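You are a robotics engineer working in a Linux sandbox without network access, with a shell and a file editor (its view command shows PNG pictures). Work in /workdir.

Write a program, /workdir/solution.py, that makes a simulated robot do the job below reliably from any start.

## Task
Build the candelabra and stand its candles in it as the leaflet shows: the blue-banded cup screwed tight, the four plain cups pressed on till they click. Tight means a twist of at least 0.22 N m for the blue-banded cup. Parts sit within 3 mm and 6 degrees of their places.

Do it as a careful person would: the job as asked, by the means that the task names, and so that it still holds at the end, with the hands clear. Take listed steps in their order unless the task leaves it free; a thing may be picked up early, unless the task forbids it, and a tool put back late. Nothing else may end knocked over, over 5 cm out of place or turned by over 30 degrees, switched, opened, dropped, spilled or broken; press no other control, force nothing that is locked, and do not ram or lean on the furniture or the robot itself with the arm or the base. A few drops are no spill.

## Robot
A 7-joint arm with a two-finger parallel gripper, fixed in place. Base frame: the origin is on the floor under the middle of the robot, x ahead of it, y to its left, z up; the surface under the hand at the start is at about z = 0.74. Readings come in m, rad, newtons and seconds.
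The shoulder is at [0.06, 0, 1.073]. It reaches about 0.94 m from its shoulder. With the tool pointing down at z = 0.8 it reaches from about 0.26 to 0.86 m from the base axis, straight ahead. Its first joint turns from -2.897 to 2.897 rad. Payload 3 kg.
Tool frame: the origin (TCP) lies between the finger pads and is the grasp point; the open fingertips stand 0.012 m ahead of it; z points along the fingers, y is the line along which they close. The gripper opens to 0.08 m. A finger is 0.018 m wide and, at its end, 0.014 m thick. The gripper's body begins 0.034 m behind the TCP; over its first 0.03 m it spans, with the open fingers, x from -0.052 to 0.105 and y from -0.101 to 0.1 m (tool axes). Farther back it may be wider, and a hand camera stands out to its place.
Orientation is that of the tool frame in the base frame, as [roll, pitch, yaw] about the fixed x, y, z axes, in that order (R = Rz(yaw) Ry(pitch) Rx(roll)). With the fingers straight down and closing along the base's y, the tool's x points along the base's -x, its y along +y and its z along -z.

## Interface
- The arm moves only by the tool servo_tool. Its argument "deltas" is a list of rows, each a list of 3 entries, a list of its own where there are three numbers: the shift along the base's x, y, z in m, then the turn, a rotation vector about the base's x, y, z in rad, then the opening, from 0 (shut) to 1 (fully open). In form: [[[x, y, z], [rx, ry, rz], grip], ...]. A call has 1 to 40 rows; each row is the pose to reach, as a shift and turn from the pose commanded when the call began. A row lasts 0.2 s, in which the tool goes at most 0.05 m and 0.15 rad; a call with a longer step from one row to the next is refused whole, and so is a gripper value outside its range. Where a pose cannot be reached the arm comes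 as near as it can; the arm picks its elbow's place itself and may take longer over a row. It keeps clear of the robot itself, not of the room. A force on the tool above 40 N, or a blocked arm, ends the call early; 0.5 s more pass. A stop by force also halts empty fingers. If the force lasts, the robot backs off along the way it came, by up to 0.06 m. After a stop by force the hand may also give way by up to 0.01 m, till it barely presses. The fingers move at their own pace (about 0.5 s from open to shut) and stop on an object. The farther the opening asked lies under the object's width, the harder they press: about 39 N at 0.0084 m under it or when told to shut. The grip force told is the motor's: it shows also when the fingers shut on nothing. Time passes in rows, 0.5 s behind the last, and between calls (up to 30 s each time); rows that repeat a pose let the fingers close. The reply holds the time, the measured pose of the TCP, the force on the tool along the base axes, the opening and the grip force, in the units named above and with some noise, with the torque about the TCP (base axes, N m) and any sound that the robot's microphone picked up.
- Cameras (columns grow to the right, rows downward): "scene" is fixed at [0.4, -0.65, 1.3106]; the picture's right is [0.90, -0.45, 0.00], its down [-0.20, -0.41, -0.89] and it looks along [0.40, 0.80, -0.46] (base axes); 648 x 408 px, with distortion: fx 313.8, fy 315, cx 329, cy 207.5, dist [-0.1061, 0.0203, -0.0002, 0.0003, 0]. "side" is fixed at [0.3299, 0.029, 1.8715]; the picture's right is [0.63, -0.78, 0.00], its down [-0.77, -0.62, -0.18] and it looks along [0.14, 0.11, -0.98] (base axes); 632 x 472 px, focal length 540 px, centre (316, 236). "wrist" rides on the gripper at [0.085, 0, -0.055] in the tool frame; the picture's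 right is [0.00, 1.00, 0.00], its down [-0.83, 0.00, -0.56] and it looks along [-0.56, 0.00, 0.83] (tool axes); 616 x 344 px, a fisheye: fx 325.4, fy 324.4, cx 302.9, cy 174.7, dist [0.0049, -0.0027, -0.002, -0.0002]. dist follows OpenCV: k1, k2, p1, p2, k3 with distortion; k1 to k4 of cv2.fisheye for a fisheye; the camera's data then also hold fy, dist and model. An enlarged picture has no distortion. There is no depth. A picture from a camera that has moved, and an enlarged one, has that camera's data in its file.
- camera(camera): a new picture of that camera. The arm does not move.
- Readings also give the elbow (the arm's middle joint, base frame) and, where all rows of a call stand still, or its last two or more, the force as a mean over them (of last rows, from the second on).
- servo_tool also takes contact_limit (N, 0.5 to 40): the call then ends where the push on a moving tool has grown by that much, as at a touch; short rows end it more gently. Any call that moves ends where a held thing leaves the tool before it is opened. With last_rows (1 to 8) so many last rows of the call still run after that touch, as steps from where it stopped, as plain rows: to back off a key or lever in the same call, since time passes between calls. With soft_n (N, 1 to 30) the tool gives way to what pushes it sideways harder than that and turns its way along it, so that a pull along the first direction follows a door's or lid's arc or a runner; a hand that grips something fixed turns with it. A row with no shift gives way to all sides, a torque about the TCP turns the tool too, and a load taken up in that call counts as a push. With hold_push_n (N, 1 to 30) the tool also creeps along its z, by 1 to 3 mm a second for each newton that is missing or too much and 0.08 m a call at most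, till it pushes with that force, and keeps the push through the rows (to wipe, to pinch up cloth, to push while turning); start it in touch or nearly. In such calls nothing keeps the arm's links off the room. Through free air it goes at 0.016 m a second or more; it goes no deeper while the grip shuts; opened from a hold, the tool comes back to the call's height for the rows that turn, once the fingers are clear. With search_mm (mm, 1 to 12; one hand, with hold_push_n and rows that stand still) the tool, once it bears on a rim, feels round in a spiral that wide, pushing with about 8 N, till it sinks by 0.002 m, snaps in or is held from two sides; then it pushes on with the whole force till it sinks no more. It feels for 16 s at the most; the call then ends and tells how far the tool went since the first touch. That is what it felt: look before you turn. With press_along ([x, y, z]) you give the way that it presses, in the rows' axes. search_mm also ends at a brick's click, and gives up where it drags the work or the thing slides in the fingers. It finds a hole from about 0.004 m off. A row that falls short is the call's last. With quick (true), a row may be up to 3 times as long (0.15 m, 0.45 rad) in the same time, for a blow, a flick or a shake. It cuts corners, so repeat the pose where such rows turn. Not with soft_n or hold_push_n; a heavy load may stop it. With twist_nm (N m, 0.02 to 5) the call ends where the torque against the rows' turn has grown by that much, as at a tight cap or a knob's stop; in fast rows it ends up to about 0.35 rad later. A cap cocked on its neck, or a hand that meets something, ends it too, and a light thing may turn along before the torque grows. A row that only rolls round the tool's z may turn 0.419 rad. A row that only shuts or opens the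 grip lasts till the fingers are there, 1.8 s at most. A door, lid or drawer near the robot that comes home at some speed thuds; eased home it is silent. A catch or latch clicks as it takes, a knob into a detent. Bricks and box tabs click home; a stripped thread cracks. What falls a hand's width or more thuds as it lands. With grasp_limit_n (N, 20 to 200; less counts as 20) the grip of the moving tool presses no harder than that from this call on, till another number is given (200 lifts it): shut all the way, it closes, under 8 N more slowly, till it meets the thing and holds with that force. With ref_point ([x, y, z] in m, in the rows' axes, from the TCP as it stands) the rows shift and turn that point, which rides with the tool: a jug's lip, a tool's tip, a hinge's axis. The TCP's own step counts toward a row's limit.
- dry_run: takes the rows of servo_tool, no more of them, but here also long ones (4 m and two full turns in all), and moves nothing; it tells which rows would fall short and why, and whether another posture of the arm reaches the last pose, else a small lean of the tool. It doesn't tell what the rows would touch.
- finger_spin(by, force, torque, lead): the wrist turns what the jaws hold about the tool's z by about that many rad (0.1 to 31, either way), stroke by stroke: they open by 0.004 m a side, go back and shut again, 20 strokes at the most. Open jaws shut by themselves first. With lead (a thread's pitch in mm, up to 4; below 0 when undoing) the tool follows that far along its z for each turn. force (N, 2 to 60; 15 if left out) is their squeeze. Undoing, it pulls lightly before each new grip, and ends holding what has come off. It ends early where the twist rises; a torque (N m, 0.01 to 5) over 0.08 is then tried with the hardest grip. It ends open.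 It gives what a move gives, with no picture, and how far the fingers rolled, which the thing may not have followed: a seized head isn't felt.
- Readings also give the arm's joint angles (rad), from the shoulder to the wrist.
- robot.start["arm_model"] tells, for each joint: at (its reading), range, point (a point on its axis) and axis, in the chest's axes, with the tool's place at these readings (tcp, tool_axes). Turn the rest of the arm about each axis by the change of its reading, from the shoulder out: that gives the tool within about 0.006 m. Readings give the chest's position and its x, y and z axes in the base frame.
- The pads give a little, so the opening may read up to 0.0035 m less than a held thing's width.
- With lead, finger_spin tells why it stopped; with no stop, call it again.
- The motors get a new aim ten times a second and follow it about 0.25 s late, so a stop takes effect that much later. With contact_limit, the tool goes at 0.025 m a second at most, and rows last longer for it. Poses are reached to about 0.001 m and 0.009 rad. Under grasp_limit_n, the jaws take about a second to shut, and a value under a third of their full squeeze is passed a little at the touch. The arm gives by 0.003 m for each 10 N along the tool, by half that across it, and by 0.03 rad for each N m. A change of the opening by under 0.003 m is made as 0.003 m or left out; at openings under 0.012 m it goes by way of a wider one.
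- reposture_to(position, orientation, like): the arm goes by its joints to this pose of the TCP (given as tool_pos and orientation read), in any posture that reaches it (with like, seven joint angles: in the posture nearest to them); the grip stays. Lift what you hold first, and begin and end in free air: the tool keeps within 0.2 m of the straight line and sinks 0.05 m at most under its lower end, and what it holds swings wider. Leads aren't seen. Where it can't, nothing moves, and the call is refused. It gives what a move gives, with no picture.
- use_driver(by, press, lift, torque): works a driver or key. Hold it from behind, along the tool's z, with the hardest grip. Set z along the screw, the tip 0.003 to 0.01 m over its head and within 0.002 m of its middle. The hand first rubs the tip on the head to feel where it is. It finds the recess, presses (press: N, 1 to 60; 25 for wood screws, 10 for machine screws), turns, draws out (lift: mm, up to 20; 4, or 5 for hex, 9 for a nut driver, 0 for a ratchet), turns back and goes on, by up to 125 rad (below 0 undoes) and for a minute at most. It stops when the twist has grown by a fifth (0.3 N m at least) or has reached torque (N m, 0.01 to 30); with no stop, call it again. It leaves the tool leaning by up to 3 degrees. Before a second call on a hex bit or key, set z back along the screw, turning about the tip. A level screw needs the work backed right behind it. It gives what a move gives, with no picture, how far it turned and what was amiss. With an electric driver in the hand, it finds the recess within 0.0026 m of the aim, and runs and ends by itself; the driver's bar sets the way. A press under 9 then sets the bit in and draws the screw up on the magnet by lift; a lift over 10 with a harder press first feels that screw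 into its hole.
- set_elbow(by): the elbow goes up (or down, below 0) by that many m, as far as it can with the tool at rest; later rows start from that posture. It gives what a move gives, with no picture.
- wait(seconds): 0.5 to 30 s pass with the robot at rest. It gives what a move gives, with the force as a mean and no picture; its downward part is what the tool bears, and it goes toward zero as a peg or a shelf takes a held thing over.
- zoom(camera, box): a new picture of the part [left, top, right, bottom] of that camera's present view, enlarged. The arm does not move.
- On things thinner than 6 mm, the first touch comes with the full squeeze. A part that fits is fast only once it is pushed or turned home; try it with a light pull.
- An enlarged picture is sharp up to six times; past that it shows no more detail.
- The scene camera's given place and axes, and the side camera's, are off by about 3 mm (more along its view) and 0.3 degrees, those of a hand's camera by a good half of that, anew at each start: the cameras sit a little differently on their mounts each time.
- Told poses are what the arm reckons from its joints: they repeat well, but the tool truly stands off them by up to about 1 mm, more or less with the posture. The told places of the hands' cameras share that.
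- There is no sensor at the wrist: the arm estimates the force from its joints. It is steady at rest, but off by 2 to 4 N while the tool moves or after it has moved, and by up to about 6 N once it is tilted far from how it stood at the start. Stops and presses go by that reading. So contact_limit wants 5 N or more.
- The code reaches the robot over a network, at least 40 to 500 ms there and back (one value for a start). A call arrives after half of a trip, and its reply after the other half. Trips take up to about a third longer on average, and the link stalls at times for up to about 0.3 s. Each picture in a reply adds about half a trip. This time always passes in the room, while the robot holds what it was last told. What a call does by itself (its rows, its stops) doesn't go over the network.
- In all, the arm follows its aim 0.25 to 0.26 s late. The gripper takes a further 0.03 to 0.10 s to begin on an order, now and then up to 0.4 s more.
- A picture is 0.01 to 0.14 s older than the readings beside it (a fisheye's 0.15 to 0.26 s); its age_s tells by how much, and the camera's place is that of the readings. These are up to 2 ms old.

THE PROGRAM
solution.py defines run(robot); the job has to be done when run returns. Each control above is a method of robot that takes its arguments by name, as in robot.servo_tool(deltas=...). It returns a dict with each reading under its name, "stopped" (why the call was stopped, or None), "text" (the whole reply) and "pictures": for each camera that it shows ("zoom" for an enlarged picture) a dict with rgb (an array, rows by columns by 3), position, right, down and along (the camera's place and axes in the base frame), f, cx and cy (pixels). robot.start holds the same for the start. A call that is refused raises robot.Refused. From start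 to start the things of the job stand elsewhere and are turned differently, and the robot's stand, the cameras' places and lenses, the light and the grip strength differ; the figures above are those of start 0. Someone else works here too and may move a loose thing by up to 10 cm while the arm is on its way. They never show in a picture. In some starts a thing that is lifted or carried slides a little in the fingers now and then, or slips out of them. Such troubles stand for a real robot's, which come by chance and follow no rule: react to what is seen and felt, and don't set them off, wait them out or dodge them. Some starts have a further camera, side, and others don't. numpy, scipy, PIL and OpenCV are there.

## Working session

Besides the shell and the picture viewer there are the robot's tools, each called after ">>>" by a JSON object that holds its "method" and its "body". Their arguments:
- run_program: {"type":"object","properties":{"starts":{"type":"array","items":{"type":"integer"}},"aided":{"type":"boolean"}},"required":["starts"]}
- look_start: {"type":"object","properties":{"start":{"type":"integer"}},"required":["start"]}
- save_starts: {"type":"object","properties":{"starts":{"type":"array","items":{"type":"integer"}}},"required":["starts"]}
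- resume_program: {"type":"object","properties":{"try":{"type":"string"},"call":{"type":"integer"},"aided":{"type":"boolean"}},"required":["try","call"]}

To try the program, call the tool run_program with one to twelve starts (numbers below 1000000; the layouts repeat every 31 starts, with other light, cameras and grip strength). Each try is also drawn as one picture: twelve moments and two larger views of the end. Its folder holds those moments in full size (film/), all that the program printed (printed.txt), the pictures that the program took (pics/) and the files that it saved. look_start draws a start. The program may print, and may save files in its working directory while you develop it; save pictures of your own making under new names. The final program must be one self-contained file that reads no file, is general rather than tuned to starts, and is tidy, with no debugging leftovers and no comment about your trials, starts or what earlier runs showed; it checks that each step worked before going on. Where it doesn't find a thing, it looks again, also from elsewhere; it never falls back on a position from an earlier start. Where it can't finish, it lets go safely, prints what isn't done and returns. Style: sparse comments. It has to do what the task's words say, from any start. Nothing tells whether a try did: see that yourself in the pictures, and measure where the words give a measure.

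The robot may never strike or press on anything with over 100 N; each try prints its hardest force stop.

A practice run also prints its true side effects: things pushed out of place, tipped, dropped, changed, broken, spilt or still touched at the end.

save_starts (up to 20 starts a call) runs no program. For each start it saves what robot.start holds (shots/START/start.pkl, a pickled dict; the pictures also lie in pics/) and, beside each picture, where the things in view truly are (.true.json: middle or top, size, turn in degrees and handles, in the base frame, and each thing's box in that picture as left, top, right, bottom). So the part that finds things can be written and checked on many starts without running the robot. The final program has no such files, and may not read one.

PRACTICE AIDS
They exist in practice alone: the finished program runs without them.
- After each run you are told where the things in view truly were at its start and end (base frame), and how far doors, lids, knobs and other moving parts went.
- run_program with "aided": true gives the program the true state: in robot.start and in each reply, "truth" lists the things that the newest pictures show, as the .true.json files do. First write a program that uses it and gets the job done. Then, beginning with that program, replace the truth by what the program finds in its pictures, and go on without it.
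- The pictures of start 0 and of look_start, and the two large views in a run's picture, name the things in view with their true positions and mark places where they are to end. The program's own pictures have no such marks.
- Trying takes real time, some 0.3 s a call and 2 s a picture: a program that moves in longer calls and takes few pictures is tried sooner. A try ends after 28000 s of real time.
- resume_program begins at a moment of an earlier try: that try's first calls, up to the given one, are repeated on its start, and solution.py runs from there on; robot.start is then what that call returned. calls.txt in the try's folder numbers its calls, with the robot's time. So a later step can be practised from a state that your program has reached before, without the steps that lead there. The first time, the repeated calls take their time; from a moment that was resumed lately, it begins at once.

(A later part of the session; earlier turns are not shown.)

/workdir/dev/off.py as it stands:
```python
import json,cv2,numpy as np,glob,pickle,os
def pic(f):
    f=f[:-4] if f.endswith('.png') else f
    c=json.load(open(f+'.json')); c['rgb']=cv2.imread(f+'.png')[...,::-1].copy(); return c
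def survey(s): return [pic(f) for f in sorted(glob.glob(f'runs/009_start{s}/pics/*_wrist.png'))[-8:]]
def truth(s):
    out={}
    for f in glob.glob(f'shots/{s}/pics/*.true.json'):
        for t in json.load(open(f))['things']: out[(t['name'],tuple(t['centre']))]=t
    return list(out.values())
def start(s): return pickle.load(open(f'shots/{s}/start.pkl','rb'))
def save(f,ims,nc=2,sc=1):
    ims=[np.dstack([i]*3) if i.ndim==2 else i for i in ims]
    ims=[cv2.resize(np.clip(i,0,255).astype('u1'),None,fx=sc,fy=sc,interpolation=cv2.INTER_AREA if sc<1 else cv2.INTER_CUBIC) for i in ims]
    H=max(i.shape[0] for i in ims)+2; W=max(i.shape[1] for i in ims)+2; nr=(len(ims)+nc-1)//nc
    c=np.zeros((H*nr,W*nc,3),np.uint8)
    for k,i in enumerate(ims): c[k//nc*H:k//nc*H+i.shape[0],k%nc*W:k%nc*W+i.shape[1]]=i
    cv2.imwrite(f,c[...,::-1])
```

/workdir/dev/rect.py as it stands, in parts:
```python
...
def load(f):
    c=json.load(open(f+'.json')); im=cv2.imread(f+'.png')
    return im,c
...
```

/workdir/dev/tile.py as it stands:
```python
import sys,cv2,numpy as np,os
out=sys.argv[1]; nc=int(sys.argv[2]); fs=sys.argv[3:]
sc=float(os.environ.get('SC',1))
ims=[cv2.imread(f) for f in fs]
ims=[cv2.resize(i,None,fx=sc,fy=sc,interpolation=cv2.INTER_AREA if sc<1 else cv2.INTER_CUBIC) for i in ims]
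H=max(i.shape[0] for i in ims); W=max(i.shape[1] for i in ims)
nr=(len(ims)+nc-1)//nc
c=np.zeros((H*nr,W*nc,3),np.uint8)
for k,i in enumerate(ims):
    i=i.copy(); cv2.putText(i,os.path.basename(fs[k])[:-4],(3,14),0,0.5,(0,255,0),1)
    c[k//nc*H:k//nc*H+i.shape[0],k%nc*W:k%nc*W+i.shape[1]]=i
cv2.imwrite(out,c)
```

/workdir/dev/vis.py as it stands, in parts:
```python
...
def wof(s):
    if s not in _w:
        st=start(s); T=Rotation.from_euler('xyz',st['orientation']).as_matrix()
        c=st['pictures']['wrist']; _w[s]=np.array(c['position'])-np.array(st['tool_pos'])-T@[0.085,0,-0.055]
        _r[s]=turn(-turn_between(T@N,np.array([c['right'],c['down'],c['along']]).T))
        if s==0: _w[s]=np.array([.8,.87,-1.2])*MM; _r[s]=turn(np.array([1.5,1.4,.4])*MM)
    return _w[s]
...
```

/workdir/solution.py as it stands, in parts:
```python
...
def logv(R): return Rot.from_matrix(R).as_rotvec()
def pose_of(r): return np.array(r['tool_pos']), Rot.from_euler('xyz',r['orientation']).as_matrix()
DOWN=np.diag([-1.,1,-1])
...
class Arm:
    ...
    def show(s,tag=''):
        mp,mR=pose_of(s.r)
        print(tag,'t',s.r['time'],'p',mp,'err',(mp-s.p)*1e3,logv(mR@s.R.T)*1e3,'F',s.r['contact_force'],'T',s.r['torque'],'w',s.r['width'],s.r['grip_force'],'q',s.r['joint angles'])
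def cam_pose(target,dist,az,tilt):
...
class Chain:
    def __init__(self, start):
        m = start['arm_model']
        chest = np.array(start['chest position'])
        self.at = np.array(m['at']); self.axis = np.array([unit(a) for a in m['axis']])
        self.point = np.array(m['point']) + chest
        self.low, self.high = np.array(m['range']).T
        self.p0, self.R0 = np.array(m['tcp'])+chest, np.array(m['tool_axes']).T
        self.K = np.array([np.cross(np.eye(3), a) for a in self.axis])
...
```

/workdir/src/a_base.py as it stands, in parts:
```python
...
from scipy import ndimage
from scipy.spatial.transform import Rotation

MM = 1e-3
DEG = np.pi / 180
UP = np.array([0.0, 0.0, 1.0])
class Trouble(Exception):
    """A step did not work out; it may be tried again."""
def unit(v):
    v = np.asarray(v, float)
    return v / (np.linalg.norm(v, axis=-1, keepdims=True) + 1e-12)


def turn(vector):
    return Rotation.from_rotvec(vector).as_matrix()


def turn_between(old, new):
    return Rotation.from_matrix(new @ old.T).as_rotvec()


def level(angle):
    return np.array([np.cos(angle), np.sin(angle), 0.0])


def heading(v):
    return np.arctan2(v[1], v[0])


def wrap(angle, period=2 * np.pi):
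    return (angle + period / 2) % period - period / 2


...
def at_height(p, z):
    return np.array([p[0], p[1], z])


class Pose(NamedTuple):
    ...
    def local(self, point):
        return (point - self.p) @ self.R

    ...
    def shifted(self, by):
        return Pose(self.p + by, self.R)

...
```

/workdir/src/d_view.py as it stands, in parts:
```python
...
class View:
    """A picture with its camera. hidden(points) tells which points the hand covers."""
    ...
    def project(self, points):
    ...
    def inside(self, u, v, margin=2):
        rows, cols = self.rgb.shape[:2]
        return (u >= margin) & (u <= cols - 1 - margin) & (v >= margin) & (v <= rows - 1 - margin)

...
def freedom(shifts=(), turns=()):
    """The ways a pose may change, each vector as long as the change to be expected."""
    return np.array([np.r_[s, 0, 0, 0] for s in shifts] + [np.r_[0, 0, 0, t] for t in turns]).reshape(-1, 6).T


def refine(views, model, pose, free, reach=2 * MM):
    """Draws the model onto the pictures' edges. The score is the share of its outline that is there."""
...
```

View /workdir/dev/t.png

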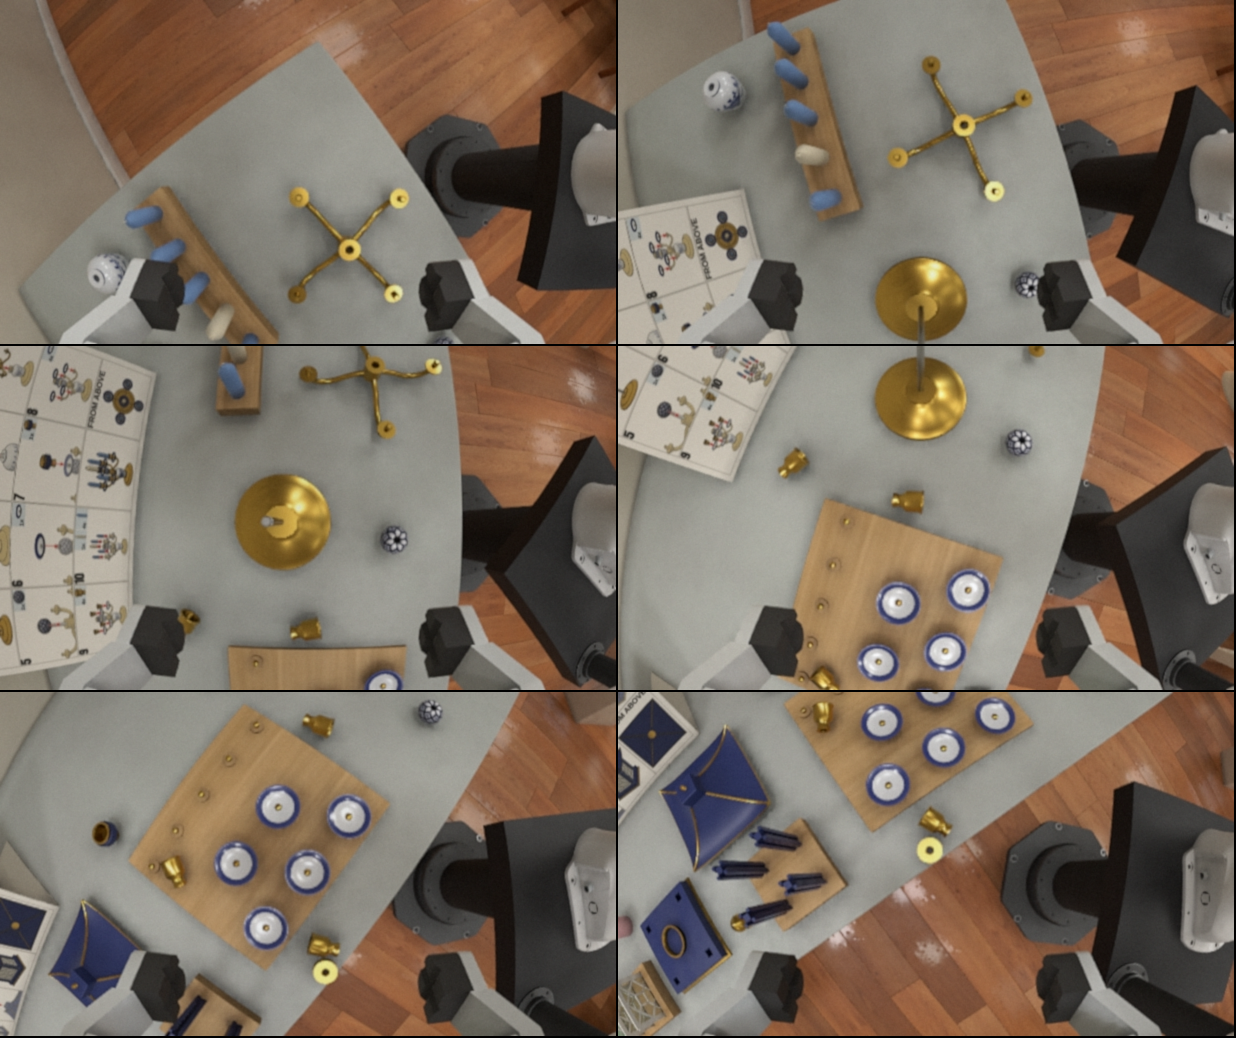

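```bash
cd /workdir
cat > src/e_arm.py <<'EOF'


class Chain:
    """The arm's kinematics, for many poses at once."""

    def __init__(self, start):
        model, chest = start["arm_model"], np.array(start["chest position"])
        self.rest = np.array(model["at"])
        self.axes, self.points = unit(model["axis"]), np.array(model["point"]) + chest
        self.shoulder = self.points[0]
        self.tool = Pose(np.array(model["tcp"]) + chest, np.array(model["tool_axes"]).T)
        self.low, self.high = np.array(model["range"]).T
        self.low[3] = 0.65  # the elbow stays bent

    def forward(self, q):
        """The tool's places and axes, and a point on each joint with its axis."""
        R, shift, points, axes = np.tile(np.eye(3), (len(q), 1, 1)), 0, [], []
        for i, (point, axis) in enumerate(zip(self.points, self.axes)):
            points.append(R @ point + shift)
            axes.append(R @ axis)
            R = R @ turn(np.outer(q[:, i] - self.rest[i], axis))
            shift = points[-1] - R @ point
        return R @ self.tool.p + shift, R @ self.tool.R, np.stack(points, 1), np.stack(axes, 1)

    def solve(self, poses, q=None, steps=45):
        """Joint angles for the poses, and how far they stay from their ends (below 0: out of reach)."""
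        p, R = np.array([pose.p for pose in poses]), np.array([pose.R for pose in poses])
        if q is None:
            middle = (self.low[6] + self.high[6]) / 2
            q = np.tile([0, 0.1, 0, 2, 0, 1, 0], (len(p), 1))
            q[:, 0] = heading((p - self.shoulder).T)
            q[:, 6] = middle + wrap(q[:, 0] - np.arctan2(-R[:, 0, 1], R[:, 1, 1]) - middle)
        q = np.broadcast_to(q, (len(p), 7))
        for step in range(steps):
            now, axes_now, points, axes = self.forward(q)
            miss = np.c_[p - now, 0.25 * Rotation.from_matrix(R @ axes_now.transpose(0, 2, 1)).as_rotvec()]
            J = np.concatenate([np.cross(axes, now[:, None] - points), 0.25 * axes], 2)
            inverse = J @ np.linalg.inv(J.transpose(0, 2, 1) @ J + 1e-4 * np.eye(6))
            wish = 0.5 * (np.maximum(self.low + 0.4 - q, 0) - np.maximum(q - self.high + 0.4, 0))
            wish[:, 2] -= 0.12 * q[:, 2]
            wish *= step < steps - 7
            change = wish + (inverse @ (miss - (wish[:, None] @ J)[:, 0])[..., None])[..., 0]
            change /= np.maximum(1, np.abs(change).max(1, keepdims=True) / 0.25)
            q = np.clip(q + change, self.low, self.high)
        slack = np.minimum(q - self.low, self.high - q).min(1)
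        return q, np.where(np.linalg.norm(miss, axis=1) < MM, slack, -1)

    def forearm(self, q):
        """Points along the forearm, from the wrist on."""
        points = self.forward(q)[2]
        return np.linspace(points[:, 4], points[:, 3], 7, axis=1)[:, :6]


def hand_blocks(width):
    """The hand as rounded blocks in the tool's frame: middles, half sizes, radii. Fingers come first."""
    w = width / 2 / MM
    blocks = np.array([
        (-9, 9, w, w + 14, -7, 12, 0), (-9, 9, -w - 14, -w, -7, 12, 0),
        (-10, 10, w + 2, w + 20, -20, -7, 0), (-10, 10, -w - 20, -w - 2, -20, -7, 0),
        (-11, 11, w + 2, w + 28, -40, -20, 0), (-11, 11, -w - 28, -w - 2, -40, -20, 0),
        (-14, 14, -98, 94, -50, -40, 6), (-16, 16, -94, 90, -92, -55, 10), (-50, -28, -12, 12, -79, -47, 2),
        (89, 90, -6, 6, -66, -66, 18), (55, 72, -3, 3, -80, -78, 7), (25, 52, -3, 3, -92, -88, 7),
        (0, 0, 0, 0, -225, -140, 47), (-15, 15, -80, -40, -140, -125, 12)]) * MM
    low, high = blocks[:, 0:6:2], blocks[:, 1:6:2]
    return (low + high) / 2, (high - low) / 2, blocks[:, 6]


def tool_axes(facing, tilt=0.0):
    """Axes of a hand whose camera looks toward facing. Tilt swings the fingers that way too."""
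    return turn(UP * facing) @ turn([0, -tilt, 0]) @ np.diag([-1.0, 1.0, -1.0])


class Dropped(Trouble):
    """The held part has left the fingers."""


class Arm:
    OPEN = 80 * MM

    def __init__(self, robot):
        self.robot, self.chain = robot, Chain(robot.start)
        self.opening = self.OPEN
        self.note(robot.start)

    def note(self, reply):
        self.reply, self.width, self.q = reply, reply["width"], np.array(reply["joint angles"])
        self.pose = Pose(np.array(reply["tool_pos"]), Rotation.from_euler("xyz", reply["orientation"]).as_matrix())
        return reply

    def run(self, poses, **options):
        """Sends poses as rows. Tells whether a contact cut them short."""
        origin = self.pose
        for first in range(0, len(poses), 40):
            rows = [[(pose.p - origin.p).tolist(), turn_between(origin.R, pose.R).tolist(), self.opening / self.OPEN]
                    for pose in poses[first:first + 40]]
            reply = self.note(self.robot.servo_tool(deltas=rows, **options))
            if "left the tool" in (reply["stopped"] or ""):
                raise Dropped("the part slipped out of the fingers")
            if reply["stopped"]:
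                return True
            if "out of reach" in reply["text"] and np.linalg.norm(self.pose.p - poses[:first + 40][-1].p) > 2 * MM:
                raise Trouble("a pose was out of reach")
            origin = poses[first:first + 40][-1]
        return False

    def follow(self, path, speed=0.2, **options):
        """Goes through the poses of path, starting and ending softly."""
        path = [self.pose, *path]
        cost = [max(np.linalg.norm(b.p - a.p) / speed, np.linalg.norm(turn_between(a.R, b.R)) / 0.6, 1e-6)
                for a, b in zip(path, path[1:])]
        times = np.r_[0, np.cumsum(cost)]
        count = int(times[-1] / 0.2) + 3
        pace = np.minimum(np.minimum(np.arange(count) + 1, np.arange(count, 0, -1)), 3)
        at = np.cumsum(pace) / pace.sum() * times[-1]
        places = np.array([np.interp(at, times, column) for column in np.array([pose.p for pose in path]).T]).T
        axes = Slerp(times, Rotation.from_matrix([pose.R for pose in path]))(np.minimum(at, times[-1])).as_matrix()
        return self.run([*map(Pose, places, axes), path[-1]], **options)

    def move(self, *path, speed=0.2):
        if self.follow(path, speed):
            raise Trouble("the arm met something on its way")

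    def feel(self, goal, limit=7, speed=0.02):
        """Moves slowly toward goal and tells whether it touched something."""
        return self.follow([goal], speed, contact_limit=limit)

    def rise(self, by, speed=0.1):
        self.move(self.pose.shifted(UP * by), speed=speed)

    def fingers(self, opening):
        self.opening = float(np.clip(opening, 0, self.OPEN))
        self.run([self.pose] * 3)

    def reposture(self, pose, q):
        angles = Rotation.from_matrix(pose.R).as_euler("xyz")
        self.note(self.robot.reposture_to(position=pose.p.tolist(), orientation=angles.tolist(), like=q.tolist()))


class Pads:
    """The edges of the open fingers' pads that face the camera, in the tool's frame."""
    height = 0.0
    LINES = np.array([[(8.8, 49.1, -5), (8.8, 49.1, 8)], [(8.8, 41, 9.3), (8.8, 48, 9.3)],
                      [(8.8, 41, -5.8), (8.8, 48, -5.8)], [(-8, 48.15, -5.8), (8, 48.15, -5.8)],
                      [(-8.4, 41, -5.8), (-8.4, 47.5, -5.8)]]) * MM

    def edges(self, eye, step):
        lines = np.vstack([self.LINES, self.LINES * [1, -1, 1]])
        return (np.linspace(lines[:, 0], lines[:, 1], 10, axis=1).reshape(-1, 3),
                np.repeat(unit(lines[:, 1] - lines[:, 0]), 10, axis=0))


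class Camera:
    """The wrist camera, brought into line with the arm's readings and with the fingers."""
    MOUNT = Pose(np.array([0.085, 0, -0.055]), np.array([[0, 1, 0], unit([-125, 0, -85]), unit([-85, 0, 125])]).T)

    def __init__(self, arm):
        self.arm, self.mount, self.errors = arm, self.MOUNT, []
        self.last = self.view(arm.robot.start["pictures"]["wrist"])

    def view(self, picture):
        told = Pose(np.array(picture["position"]), np.array([picture[k] for k in ("right", "down", "along")]).T)
        expected = self.arm.pose @ self.MOUNT
        self.errors.append(np.r_[expected.p - told.p, turn_between(told.R, expected.R)])
        error = np.median(self.errors, axis=0)
        tool = self.arm.pose = Pose(told.p + error[:3], turn(error[3:]) @ told.R) @ self.MOUNT.inverse()
        middle, half, _ = (part[:6] for part in hand_blocks(self.arm.width))

        def hidden(points):
            start = self.mount.p - middle
            way = (tool.local(points) - self.mount.p)[..., None, :] + 1e-9
            a, b = (-half - 1.5 * MM - start) / way, (half + 1.5 * MM - start) / way
            return (np.minimum(a, b).max(-1) < np.minimum(np.maximum(a, b).min(-1), 1)).any(-1)

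        return View(picture, tool @ self.mount, hidden)

    def wide(self):
        self.last = self.view(self.arm.robot.camera(camera="wrist")["pictures"]["wrist"])
        return self.last

    def close(self, point, radius):
        """An enlarged picture of what lies within radius of point."""
        camera = self.arm.pose @ self.mount
        u, v = self.last.project(self.last.camera.point(camera.local(point)))
        half = max(25, self.last.f * radius / np.linalg.norm(point - camera.p))
        if not self.last.inside(u, v):
            raise Trouble("the place is out of the camera's sight")
        rows, cols = self.last.rgb.shape[:2]
        box = np.clip([u - half, v - half, u + half, v + half], 0, [cols, rows] * 2).astype(int).tolist()
        return self.view(self.arm.robot.zoom(camera="wrist", box=box)["pictures"]["zoom"])

    def calibrate(self):
        """Finds the camera's true place on the hand from the open fingers. Tells how well they showed."""
        views = [self.close(self.arm.pose.point([0, y, 0]), 22 * MM) for y in (-46 * MM, 46 * MM)]
        tool, (right, down, along) = self.arm.pose, views[0].camera.R.T
        for view in views:
            view.hidden = None
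        free = freedom([2 * MM * right, 2 * MM * down, 4 * MM * along])
        starts = [tool.shifted((along * a + down * d) * MM) for a in (-6, -2, 2, 6) for d in (-1.5, 1.5)]
        best = max((refine(views, Pads(), start, free) for start in starts), key=lambda m: m.score)
        if best.score > 0.7:
            self.mount = self.mount.shifted(-tool.local(best.pose.p))
        return best.score

    def aimed(self, point, distance, facing, slant=0.0):
        """The tool's pose from which the camera looks at point, slant off the vertical."""
        R = tool_axes(facing, slant - np.arccos(self.mount.R[2, 2]))
        return Pose(point - R @ (self.mount.p + self.mount.axis * distance), R)
EOF
sed -i 's/from scipy.spatial.transform import Rotation$/from scipy.spatial import cKDTree\nfrom scipy.spatial.transform import Rotation, Slerp/' src/a_base.py
cat > dev/exp.py <<'EOF'


def run(robot):
    import pickle
    arm=Arm(robot); cam=Camera(arm); sh=arm.chain.shoulder; out=[]
    arm.rise(0.12)
    for rho,angles in ((0.45,range(-45,136,18)),(0.72,range(126,-46,-18))):
        for a in angles:
            a=a*DEG; pose=cam.aimed(at_height(sh+rho*level(a),0.74),0.56,a+90*DEG)
            q,s=arm.chain.solve([pose])
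            arm.reposture(pose,q[0]); arm.robot.wait(seconds=0.5); v=cam.wide()
            out.append((v.rgb.astype('u1'),tuple(v.camera),tuple(arm.pose)))
    sc=cam.calibrate()
    print(sc,(cam.mount.p-cam.MOUNT.p)@cam.MOUNT.R*1e3,np.median(cam.errors,0)*1e3,np.std(cam.errors,0)*1e3,s)
    pickle.dump(dict(views=out,mount=tuple(cam.mount),err=np.median(cam.errors,0)),open('sv.pkl','wb'))
EOF
cat src/*.py dev/exp.py > solution.py
python - <<'EOF'
import sys; sys.path.insert(0,'dev')
from off import *
exec(open('solution.py').read())
for s in range(16):
    T=truth(s); az=lambda t:np.degrees(np.arctan2(t['centre'][1],t['centre'][0]-.06))
    f=[t for t in T if 'foot' in t['name']][0]
    print(s,'foot az %.0f rho %.2f'%(az(f),np.hypot(f['centre'][0]-.06,f['centre'][1])),'range %.0f %.0f'%(min(map(az,T)),max(map(az,T))),len(T))
EOF
```

```text
0 foot az 27 rho 0.50 range -16 74 16
1 foot az 37 rho 0.49 range -2 79 16
2 foot az 42 rho 0.65 range -1 83 16
3 foot az 46 rho 0.56 range 13 97 16
4 foot az 34 rho 0.63 range -8 74 16
5 foot az -10 rho 0.64 range -47 33 16
6 foot az 41 rho 0.71 range 0 79 16
7 foot az 37 rho 0.56 range -8 82 16
8 foot az 36 rho 0.56 range -3 83 16
9 foot az 38 rho 0.38 range -2 92 16
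10 foot az 56 rho 0.61 range 16 90 16
11 foot az 39 rho 0.60 range 8 83 16
12 foot az 47 rho 0.61 range 10 87 16
13 foot az 42 rho 0.65 range 4 84 16
14 foot az 36 rho 0.50 range -9 80 16
15 foot az 35 rho 0.62 range -5 84 16
```

```bash
cd /workdir && sed -i 's/range(-45,136,18)/range(-63,136,18)/; s/range(126,-46,-18)/range(126,-55,-18)/' dev/exp.py && cat src/*.py dev/exp.py > solution.py
```

```text
(no output)
```

>>> {"method": "run_program", "body": {"starts": [3,5]}}

```text
start 3: the program crashed; ended at 38 s after 29 calls; force stops 0; side effects: none; picture: runs/021_start3/film.png
truly, at the start (base frame, m): candelabra foot middle [0.45, 0.397, 0.834], turned -30.0 degrees; china stem middle [0.829, 0.267, 0.775], turned -103.0 degrees; brass collar middle [-0.004, 0.515, 0.747], turned -138.0 degrees; four-armed branch middle [0.511, 0.167, 0.765], turned -127.0 degrees; china ball middle [0.333, 0.31, 0.756], turned 43.0 degrees; drip pan middle [0.069, 0.581, 0.765], turned -45.0 degrees; blue taper candle middle [0.689, 0.244, 0.796], turned -45.0 degrees; drip pan middle [0.131, 0.52, 0.765], turned -45.0 degrees; blue taper candle middle [0.727, 0.207, 0.796], turned -45.0 degrees; drip pan middle [0.192, 0.458, 0.765], turned -45.0 degrees; blue taper candle middle [0.764, 0.169, 0.796], turned -45.0 degrees; drip pan middle [0.155, 0.606, 0.765], turned -45.0 degrees; blue taper candle middle [0.614, 0.319, 0.796], turned -45.0 degrees; drip pan middle [0.217, 0.544, 0.765], turned -45.0 degrees; cream taper candle middle [0.652, 0.282, 0.796], turned -45.0 degrees; plain brass cup middle [0.155, 0.691, 0.762], turned 106.0 degrees
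truly, at the end (base frame, m): candelabra foot middle [0.45, 0.397, 0.834], turned -30.0 degrees; china stem middle [0.829, 0.267, 0.775], turned -103.0 degrees; brass collar middle [-0.004, 0.515, 0.747], turned -138.0 degrees; four-armed branch middle [0.511, 0.167, 0.765], turned -127.0 degrees; china ball middle [0.333, 0.31, 0.756], turned 43.0 degrees; drip pan middle [0.069, 0.581, 0.765], turned -45.0 degrees; blue taper candle middle [0.689, 0.244, 0.796], turned -45.0 degrees; drip pan middle [0.131, 0.52, 0.765], turned -45.0 degrees; blue taper candle middle [0.727, 0.207, 0.796], turned -45.0 degrees; drip pan middle [0.192, 0.458, 0.765], turned -45.0 degrees; blue taper candle middle [0.764, 0.169, 0.796], turned -45.0 degrees; drip pan middle [0.155, 0.606, 0.765], turned -45.0 degrees; blue taper candle middle [0.614, 0.319, 0.796], turned -45.0 degrees; drip pan middle [0.217, 0.544, 0.765], turned -45.0 degrees; cream taper candle middle [0.652, 0.282, 0.796], turned -45.0 degrees; plain brass cup middle [0.155, 0.691, 0.762], turned 106.0 degrees
Traceback (most recent call last):
  File "solution.py", line 559, in run
    arm.reposture(pose,q[0]); arm.robot.wait(seconds=0.5); v=cam.wide()
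    ~~~~~~~~~~~~~^^^^^^^^^^^
  File "solution.py", line 477, in reposture
    self.note(self.robot.reposture_to(position=pose.p.tolist(), orientation=angles.tolist(), like=q.tolist()))
              ~~~~~~~~~~~~~~~~~~~~~~~^^^^^^^^^^^^^^^^^^^^^^^^^^^^^^^^^^^^^^^^^^^^^^^^^^^^^^^^^^^^^^^^^^^^^^^^
Refused: it found no way there; nothing moved

start 5: the program crashed; ended at 29 s after 29 calls; force stops 0; side effects: none; picture: runs/021_start5/film.png
truly, at the start (base frame, m): candelabra foot middle [0.69, -0.112, 0.834], turned -168.0 degrees; china stem middle [0.553, -0.53, 0.775], turned -20.0 degrees; brass collar middle [0.802, -0.166, 0.747], turned 96.0 degrees; four-armed branch middle [0.549, -0.344, 0.765], turned 111.0 degrees; china ball middle [0.518, -0.162, 0.756], turned 16.0 degrees; drip pan middle [0.591, 0.244, 0.765], turned -86.0 degrees; blue taper candle middle [0.751, -0.387, 0.796], turned -99.0 degrees; drip pan middle [0.597, 0.157, 0.765], turned -86.0 degrees; blue taper candle middle [0.742, -0.439, 0.796], turned -99.0 degrees; drip pan middle [0.603, 0.07, 0.765], turned -86.0 degrees; blue taper candle middle [0.734, -0.491, 0.796], turned -99.0 degrees; drip pan middle [0.672, 0.206, 0.765], turned -86.0 degrees; blue taper candle middle [0.768, -0.282, 0.796], turned -99.0 degrees; drip pan middle [0.678, 0.118, 0.765], turned -86.0 degrees; cream taper candle middle [0.76, -0.334, 0.796], turned -99.0 degrees; plain brass cup middle [0.59, 0.344, 0.754], turned 67.0 degrees
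truly, at the end (base frame, m): candelabra foot middle [0.69, -0.112, 0.834], turned -168.0 degrees; china stem middle [0.553, -0.53, 0.775], turned -20.0 degrees; brass collar middle [0.802, -0.166, 0.747], turned 96.0 degrees; four-armed branch middle [0.549, -0.344, 0.765], turned 111.0 degrees; china ball middle [0.518, -0.162, 0.756], turned 16.0 degrees; drip pan middle [0.591, 0.244, 0.765], turned -86.0 degrees; blue taper candle middle [0.751, -0.387, 0.796], turned -99.0 degrees; drip pan middle [0.597, 0.157, 0.765], turned -86.0 degrees; blue taper candle middle [0.742, -0.439, 0.796], turned -99.0 degrees; drip pan middle [0.603, 0.07, 0.765], turned -86.0 degrees; blue taper candle middle [0.734, -0.491, 0.796], turned -99.0 degrees; drip pan middle [0.672, 0.206, 0.765], turned -86.0 degrees; blue taper candle middle [0.768, -0.282, 0.796], turned -99.0 degrees; drip pan middle [0.678, 0.118, 0.765], turned -86.0 degrees; cream taper candle middle [0.76, -0.334, 0.796], turned -99.0 degrees; plain brass cup middle [0.59, 0.344, 0.754], turned 67.0 degrees
Traceback (most recent call last):
  File "solution.py", line 559, in run
    arm.reposture(pose,q[0]); arm.robot.wait(seconds=0.5); v=cam.wide()
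    ~~~~~~~~~~~~~^^^^^^^^^^^
  File "solution.py", line 477, in reposture
    self.note(self.robot.reposture_to(position=pose.p.tolist(), orientation=angles.tolist(), like=q.tolist()))
              ~~~~~~~~~~~~~~~~~~~~~~~^^^^^^^^^^^^^^^^^^^^^^^^^^^^^^^^^^^^^^^^^^^^^^^^^^^^^^^^^^^^^^^^^^^^^^^^
Refused: it found no way there; nothing moved
```

```bash
cd /workdir && cat > dev/t1.py <<'EOF'
from off import *
exec(''.join(open(f).read() for f in sorted(glob.glob('src/*.py'))))
np.set_printoptions(precision=2,suppress=True,linewidth=170)
class Rb: start=start(0)
arm=Arm(Rb); cam=Camera(arm); sh=arm.chain.shoulder
for rho in (0.4,0.45,.6,.66,.72,.78):
  for d in (.46,.52,.56):
    o=[]
    for fa in (90,0,180,135):
        pose=cam.aimed(at_height(sh+rho*level(0),0.74),d,fa*DEG); q,s=arm.chain.solve([pose]); o.append(s[0])
    print(rho,d,np.array(o),pose.p[2].round(3))
EOF
python dev/t1.py
```

```text
0.4 0.46 [0.65 1.14 0.06 0.27] 1.107
0.4 0.52 [0.76 1.11 0.19 0.39] 1.167
0.4 0.56 [0.85 1.   0.29 0.48] 1.207
0.45 0.46 [0.78 1.04 0.18 0.39] 1.107
0.45 0.52 [0.9  0.89 0.3  0.5 ] 1.167
0.45 0.56 [0.98 0.77 0.39 0.58] 1.207
0.6 0.46 [ 1.09 -1.    0.51  0.83] 1.107
0.6 0.52 [ 0.98 -1.    0.51  0.92] 1.167
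0.6 0.56 [ 0.88 -1.    0.51  0.99] 1.207
0.66 0.46 [ 0.82 -1.    0.51  1.03] 1.107
0.66 0.52 [ 0.68 -1.    0.51  1.12] 1.167
0.66 0.56 [ 0.56 -1.    0.51  1.19] 1.207
0.72 0.46 [ 0.44 -1.    0.51  1.13] 1.107
0.72 0.52 [ 0.23 -1.    0.51  1.03] 1.167
0.72 0.56 [-1.   -1.    0.51  0.95] 1.207
0.78 0.46 [-1.   -1.    0.51  0.85] 1.107
0.78 0.52 [-1.   -1.    0.51  0.74] 1.167
0.78 0.56 [-1.   -1.    0.51  0.64] 1.207
```

```bash
cd /workdir && sed -i 's/for rho,angles in ((0.45,range(-63,136,18)),(0.72,range(126,-55,-18))):/for rho,fa,angles in ((0.45,90,range(-63,136,18)),(0.75,165,range(126,-55,-18))):/; s/a+90\*DEG)/a+fa*DEG)/' dev/exp.py && cat src/*.py dev/exp.py > solution.py
```

```text
(no output)
```

>>> {"method": "run_program", "body": {"starts": [3,5], "aided": true}}

```text
start 3: the program crashed; ended at 37 s after 29 calls; force stops 0; side effects: none; picture: runs/022_start3/film.png
truly, at the start (base frame, m): candelabra foot middle [0.45, 0.397, 0.834], turned -30.0 degrees; china stem middle [0.829, 0.267, 0.775], turned -103.0 degrees; brass collar middle [-0.004, 0.515, 0.747], turned -138.0 degrees; four-armed branch middle [0.511, 0.167, 0.765], turned -127.0 degrees; china ball middle [0.333, 0.31, 0.756], turned 43.0 degrees; drip pan middle [0.069, 0.581, 0.765], turned -45.0 degrees; blue taper candle middle [0.689, 0.244, 0.796], turned -45.0 degrees; drip pan middle [0.131, 0.52, 0.765], turned -45.0 degrees; blue taper candle middle [0.727, 0.207, 0.796], turned -45.0 degrees; drip pan middle [0.192, 0.458, 0.765], turned -45.0 degrees; blue taper candle middle [0.764, 0.169, 0.796], turned -45.0 degrees; drip pan middle [0.155, 0.606, 0.765], turned -45.0 degrees; blue taper candle middle [0.614, 0.319, 0.796], turned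 -45.0 degrees; drip pan middle [0.217, 0.544, 0.765], turned -45.0 degrees; cream taper candle middle [0.652, 0.282, 0.796], turned -45.0 degrees; plain brass cup middle [0.155, 0.691, 0.762], turned 106.0 degrees
truly, at the end (base frame, m): candelabra foot middle [0.45, 0.397, 0.834], turned -30.0 degrees; china stem middle [0.829, 0.267, 0.775], turned -103.0 degrees; brass collar middle [-0.004, 0.515, 0.747], turned -138.0 degrees; four-armed branch middle [0.511, 0.167, 0.765], turned -127.0 degrees; china ball middle [0.333, 0.31, 0.756], turned 43.0 degrees; drip pan middle [0.069, 0.581, 0.765], turned -45.0 degrees; blue taper candle middle [0.689, 0.244, 0.796], turned -45.0 degrees; drip pan middle [0.131, 0.52, 0.765], turned -45.0 degrees; blue taper candle middle [0.727, 0.207, 0.796], turned -45.0 degrees; drip pan middle [0.192, 0.458, 0.765], turned -45.0 degrees; blue taper candle middle [0.764, 0.169, 0.796], turned -45.0 degrees; drip pan middle [0.155, 0.606, 0.765], turned -45.0 degrees; blue taper candle middle [0.614, 0.319, 0.796], turned -45.0 degrees; drip pan middle [0.217, 0.544, 0.765], turned -45.0 degrees; cream taper candle middle [0.652, 0.282, 0.796], turned -45.0 degrees; plain brass cup middle [0.155, 0.691, 0.762], turned 106.0 degrees
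Traceback (most recent call last):
  File "solution.py", line 559, in run
    arm.reposture(pose,q[0]); arm.robot.wait(seconds=0.5); v=cam.wide()
    ~~~~~~~~~~~~~^^^^^^^^^^^
  File "solution.py", line 477, in reposture
    self.note(self.robot.reposture_to(position=pose.p.tolist(), orientation=angles.tolist(), like=q.tolist()))
              ~~~~~~~~~~~~~~~~~~~~~~~^^^^^^^^^^^^^^^^^^^^^^^^^^^^^^^^^^^^^^^^^^^^^^^^^^^^^^^^^^^^^^^^^^^^^^^^
Refused: it found no way there; nothing moved

start 5: the program crashed; ended at 30 s after 29 calls; force stops 0; side effects: none; picture: runs/022_start5/film.png
truly, at the start (base frame, m): candelabra foot middle [0.69, -0.112, 0.834], turned -168.0 degrees; china stem middle [0.553, -0.53, 0.775], turned -20.0 degrees; brass collar middle [0.802, -0.166, 0.747], turned 96.0 degrees; four-armed branch middle [0.549, -0.344, 0.765], turned 111.0 degrees; china ball middle [0.518, -0.162, 0.756], turned 16.0 degrees; drip pan middle [0.591, 0.244, 0.765], turned -86.0 degrees; blue taper candle middle [0.751, -0.387, 0.796], turned -99.0 degrees; drip pan middle [0.597, 0.157, 0.765], turned -86.0 degrees; blue taper candle middle [0.742, -0.439, 0.796], turned -99.0 degrees; drip pan middle [0.603, 0.07, 0.765], turned -86.0 degrees; blue taper candle middle [0.734, -0.491, 0.796], turned -99.0 degrees; drip pan middle [0.672, 0.206, 0.765], turned -86.0 degrees; blue taper candle middle [0.768, -0.282, 0.796], turned -99.0 degrees; drip pan middle [0.678, 0.118, 0.765], turned -86.0 degrees; cream taper candle middle [0.76, -0.334, 0.796], turned -99.0 degrees; plain brass cup middle [0.59, 0.344, 0.754], turned 67.0 degrees
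truly, at the end (base frame, m): candelabra foot middle [0.69, -0.112, 0.834], turned -168.0 degrees; china stem middle [0.553, -0.53, 0.775], turned -20.0 degrees; brass collar middle [0.802, -0.166, 0.747], turned 96.0 degrees; four-armed branch middle [0.549, -0.344, 0.765], turned 111.0 degrees; china ball middle [0.518, -0.162, 0.756], turned 16.0 degrees; drip pan middle [0.591, 0.244, 0.765], turned -86.0 degrees; blue taper candle middle [0.751, -0.387, 0.796], turned -99.0 degrees; drip pan middle [0.597, 0.157, 0.765], turned -86.0 degrees; blue taper candle middle [0.742, -0.439, 0.796], turned -99.0 degrees; drip pan middle [0.603, 0.07, 0.765], turned -86.0 degrees; blue taper candle middle [0.734, -0.491, 0.796], turned -99.0 degrees; drip pan middle [0.672, 0.206, 0.765], turned -86.0 degrees; blue taper candle middle [0.768, -0.282, 0.796], turned -99.0 degrees; drip pan middle [0.678, 0.118, 0.765], turned -86.0 degrees; cream taper candle middle [0.76, -0.334, 0.796], turned -99.0 degrees; plain brass cup middle [0.59, 0.344, 0.754], turned 67.0 degrees
Traceback (most recent call last):
  File "solution.py", line 559, in run
    arm.reposture(pose,q[0]); arm.robot.wait(seconds=0.5); v=cam.wide()
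    ~~~~~~~~~~~~~^^^^^^^^^^^
  File "solution.py", line 477, in reposture
    self.note(self.robot.reposture_to(position=pose.p.tolist(), orientation=angles.tolist(), like=q.tolist()))
              ~~~~~~~~~~~~~~~~~~~~~~~^^^^^^^^^^^^^^^^^^^^^^^^^^^^^^^^^^^^^^^^^^^^^^^^^^^^^^^^^^^^^^^^^^^^^^^^
Refused: it found no way there; nothing moved
```

```bash
cd /workdir && tail -8 runs/022_start3/calls.txt; cat > dev/t1.py <<'EOF'
from off import *
exec(''.join(open(f).read() for f in sorted(glob.glob('src/*.py'))))
np.set_printoptions(precision=2,suppress=True,linewidth=170)
class Rb: start=start(3)
arm=Arm(Rb); cam=Camera(arm); sh=arm.chain.shoulder
for a in range(-63,136,18):
    a=a*DEG; pose=cam.aimed(at_height(sh+.45*level(a),0.74),.56,a+90*DEG); q,s=arm.chain.solve([pose]); print(round(a/DEG),q,s,pose.p)
EOF
python dev/t1.py
```

```text
21 29.1 s wait
22 29.4 s camera
23 31.1 s reposture_to
24 32.4 s wait
25 32.7 s camera
26 34.3 s reposture_to
27 35.7 s wait
28 36.0 s camera
-63 [[-0.79 -0.26  0.02  2.05 -0.56  1.57 -1.18]] [0.98] [ 0.3  -0.38  1.21]
-45 [[-0.47 -0.26  0.02  2.05 -0.56  1.57 -1.18]] [0.98] [ 0.41 -0.29  1.21]
-27 [[-0.16 -0.26  0.02  2.05 -0.56  1.57 -1.18]] [0.98] [ 0.48 -0.17  1.21]
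-9 [[ 0.15 -0.26  0.02  2.05 -0.56  1.57 -1.18]] [0.98] [ 0.51 -0.03  1.21]
9 [[ 0.47 -0.26  0.02  2.05 -0.56  1.57 -1.18]] [0.98] [0.5  0.11 1.21]
27 [[ 0.78 -0.26  0.02  2.05 -0.56  1.57 -1.18]] [0.98] [0.44 0.24 1.21]
45 [[ 1.1  -0.26  0.02  2.05 -0.56  1.57 -1.18]] [0.98] [0.35 0.35 1.21]
63 [[ 1.41 -0.26  0.02  2.05 -0.56  1.57 -1.18]] [0.98] [0.23 0.42 1.21]
81 [[ 1.72 -0.26  0.02  2.05 -0.56  1.57 -1.18]] [0.98] [0.09 0.45 1.21]
99 [[ 2.04 -0.26  0.02  2.05 -0.56  1.57 -1.18]] [0.82] [-0.05  0.44  1.21]
117 [[ 2.35 -0.26  0.02  2.05 -0.56  1.57 -1.18]] [0.51] [-0.18  0.38  1.21]
135 [[ 2.5  -0.27  0.17  2.06 -0.52  1.55 -1.21]] [0.37] [-0.29  0.29  1.21]
```

```bash
cd /workdir && cat > dev/exp2.py <<'EOF'


def run(robot):
    import pickle
    st=pickle.load(open('/workdir/shots/3/start.pkl','rb')) if 'arm_model' not in robot.start else robot.start
    robot.start['arm_model']=st['arm_model']
    arm=Arm(robot); cam=Camera(arm); sh=arm.chain.shoulder; out=[]
    for a in (99,117,135):
        a=a*DEG; pose=cam.aimed(at_height(sh+.45*level(a),0.74),0.56,a+90*DEG)
        print(robot.dry_run(deltas=[[(pose.p-arm.pose.p).tolist(),turn_between(arm.pose.R,pose.R).tolist(),1]])['text'][-400:])
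        try: arm.move(pose)
        except Trouble as e: print(e,arm.reply['text'][-300:])
        print(arm.q)
    robot.camera(camera='scene')
EOF
cat src/*.py dev/exp2.py > solution.py
```

```text
(no output)
```

>>> {"method": "resume_program", "body": {"try": "runs/022_start3", "call": 28, "aided": true}}

```text
start 3: the program ran to its end; ended at 44 s after 7 calls; force stops 0; side effects: none; picture: runs/023_start3/film.png
truly, at the start (base frame, m): candelabra foot middle [0.45, 0.397, 0.834], turned -30.0 degrees; china stem middle [0.829, 0.267, 0.775], turned -103.0 degrees; brass collar middle [-0.004, 0.515, 0.747], turned -138.0 degrees; four-armed branch middle [0.511, 0.167, 0.765], turned -127.0 degrees; china ball middle [0.333, 0.31, 0.756], turned 43.0 degrees; drip pan middle [0.069, 0.581, 0.765], turned -45.0 degrees; blue taper candle middle [0.689, 0.244, 0.796], turned -45.0 degrees; drip pan middle [0.131, 0.52, 0.765], turned -45.0 degrees; blue taper candle middle [0.727, 0.207, 0.796], turned -45.0 degrees; drip pan middle [0.192, 0.458, 0.765], turned -45.0 degrees; blue taper candle middle [0.764, 0.169, 0.796], turned -45.0 degrees; drip pan middle [0.155, 0.606, 0.765], turned -45.0 degrees; blue taper candle middle [0.614, 0.319, 0.796], turned -45.0 degrees; drip pan middle [0.217, 0.544, 0.765], turned -45.0 degrees; cream taper candle middle [0.652, 0.282, 0.796], turned -45.0 degrees; plain brass cup middle [0.155, 0.691, 0.762], turned 106.0 degrees
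truly, at the end (base frame, m): candelabra foot middle [0.45, 0.397, 0.834], turned -30.0 degrees; china stem middle [0.829, 0.267, 0.775], turned -103.0 degrees; brass collar middle [-0.004, 0.515, 0.747], turned -138.0 degrees; four-armed branch middle [0.511, 0.167, 0.765], turned -127.0 degrees; china ball middle [0.333, 0.31, 0.756], turned 43.0 degrees; drip pan middle [0.069, 0.581, 0.765], turned -45.0 degrees; blue taper candle middle [0.689, 0.244, 0.796], turned -45.0 degrees; drip pan middle [0.131, 0.52, 0.765], turned -45.0 degrees; blue taper candle middle [0.727, 0.207, 0.796], turned -45.0 degrees; drip pan middle [0.192, 0.458, 0.765], turned -45.0 degrees; blue taper candle middle [0.764, 0.169, 0.796], turned -45.0 degrees; drip pan middle [0.155, 0.606, 0.765], turned -45.0 degrees; blue taper candle middle [0.614, 0.319, 0.796], turned -45.0 degrees; drip pan middle [0.217, 0.544, 0.765], turned -45.0 degrees; cream taper candle middle [0.652, 0.282, 0.796], turned -45.0 degrees; plain brass cup middle [0.155, 0.691, 0.762], turned 106.0 degrees
every row is in reach
[ 2.34  -0.271 -0.244  2.046 -0.614  1.6   -1.129]
would fall short: row 1 (row 1: the arm would meet the robot's body; short by 0.118 m and 0.262 rad; another posture of the arm reaches the last pose)
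a pose was out of reach 1, 1.3951]
out of reach, approached as far as the arm can: row 2 (row 2: the arm would meet the robot's body; short by 0.012 m and 0.017 rad)
joints allow a turn about the tool's z of: [0.0, -2.443]
chest position: [-0.0, 0.0001, 1.073]
chest axes: [[1.0, 0.0, 0.0], [0.0, 1.0, 0.0], [0.0, 0.0, 1.0]]
[ 2.765 -0.323 -0.553  2.042 -0.695  1.67  -1.054]
would fall short: row 1 (row 1: the arm would meet the robot's body; short by 0.256 m and 0.593 rad; another posture of the arm reaches the last pose)
a pose was out of reach 1, 1.3951]
out of reach, approached as far as the arm can: row 1 (row 1: the arm would meet the robot's body; short by 0.012 m and 0.035 rad)
joints allow a turn about the tool's z of: [0.0, -2.443]
chest position: [-0.0, 0.0001, 1.073]
chest axes: [[1.0, 0.0, 0.0], [0.0, 1.0, 0.0], [0.0, 0.0, 1.0]]
[ 2.765 -0.323 -0.553  2.042 -0.693  1.67  -1.054]
```

```bash
cd /workdir && python dev/tile.py dev/t.png 2 $(ls runs/023_start3/pics/*scene.png | tail -1) $(ls runs/023_start3/film/* | tail -1)
```

```text
(no output)
```

View /workdir/dev/t.png

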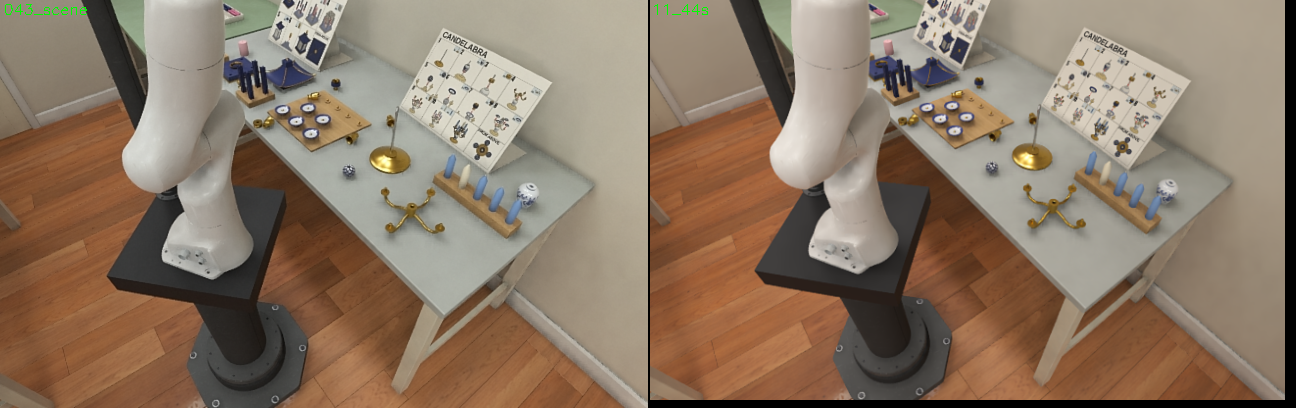

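```bash
cd /workdir && python - <<'EOF'
import re
s=open('src/e_arm.py').read()
s=s.replace("        self.low[3] = 0.65  # the elbow stays bent\n","        self.low[0], self.high[0], self.low[3] = -2.0, 2.0, 0.65  # clear of the stand's mast, elbow bent\n")
s=s.replace("            wish[:, 2] -= 0.12 * q[:, 2]\n","            wish[:, [0, 2]] = 0, 0\n            wish[:, 2] = -0.12 * q[:, 2]\n")
s=s.replace("            wish[:, [0, 2]] = 0, 0\n            wish[:, 2] = -0.12 * q[:, 2]\n","            wish[:, 0], wish[:, 2] = 0, -0.12 * q[:, 2]\n")
s=s.replace("            q = np.clip(q + change, self.low, self.high)\n        slack = np.minimum(q - self.low, self.high - q).min(1)\n        return q, np.where(np.linalg.norm(miss, axis=1) < MM, slack, -1)",
"            q = np.clip(q + change, self.low, self.high)\n        slack = np.minimum(q - self.low, self.high - q).min(1)\n        return q, np.where((np.linalg.norm(miss, axis=1) < MM) & (slack > 0), slack, -1)")
open('src/e_arm.py','w').write(s)
EOF
cat > dev/exp.py <<'EOF'


def run(robot):
    import pickle
    arm=Arm(robot); cam=Camera(arm); sh=arm.chain.shoulder; out=[]
    arm.rise(0.12)
    for rho,fas,angles in ((0.45,(90,0,-90),range(-63,118,18)),(0.75,(165,195,-110),range(108,-55,-18))):
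        for a in angles:
            a=a*DEG; poses=[cam.aimed(at_height(sh+rho*level(a),0.74),0.56,a+fa*DEG) for fa in fas]
            q,s=arm.chain.solve(poses); k=np.argmax(np.minimum(s,0.2))
            if s[k]<0.05: print('skip',rho,a/DEG); continue
            try: arm.reposture(poses[k],q[k])
            except robot.Refused: print('refused',rho,a/DEG,q[k]); continue
            arm.robot.wait(seconds=0.5); v=cam.wide()
            out.append((v.rgb.astype('u1'),tuple(v.camera),tuple(arm.pose)))
    sc=cam.calibrate()
    np.set_printoptions(precision=2,suppress=True)
    print(round(sc,2),(cam.mount.p-cam.MOUNT.p)@cam.MOUNT.R*1e3,np.median(cam.errors,0)*1e3,np.std(cam.errors,0)*1e3)
    pickle.dump(dict(views=out,mount=tuple(cam.mount),err=np.median(cam.errors,0)),open('sv.pkl','wb'))
EOF
cat src/*.py dev/exp.py > solution.py
```

```text
(no output)
```

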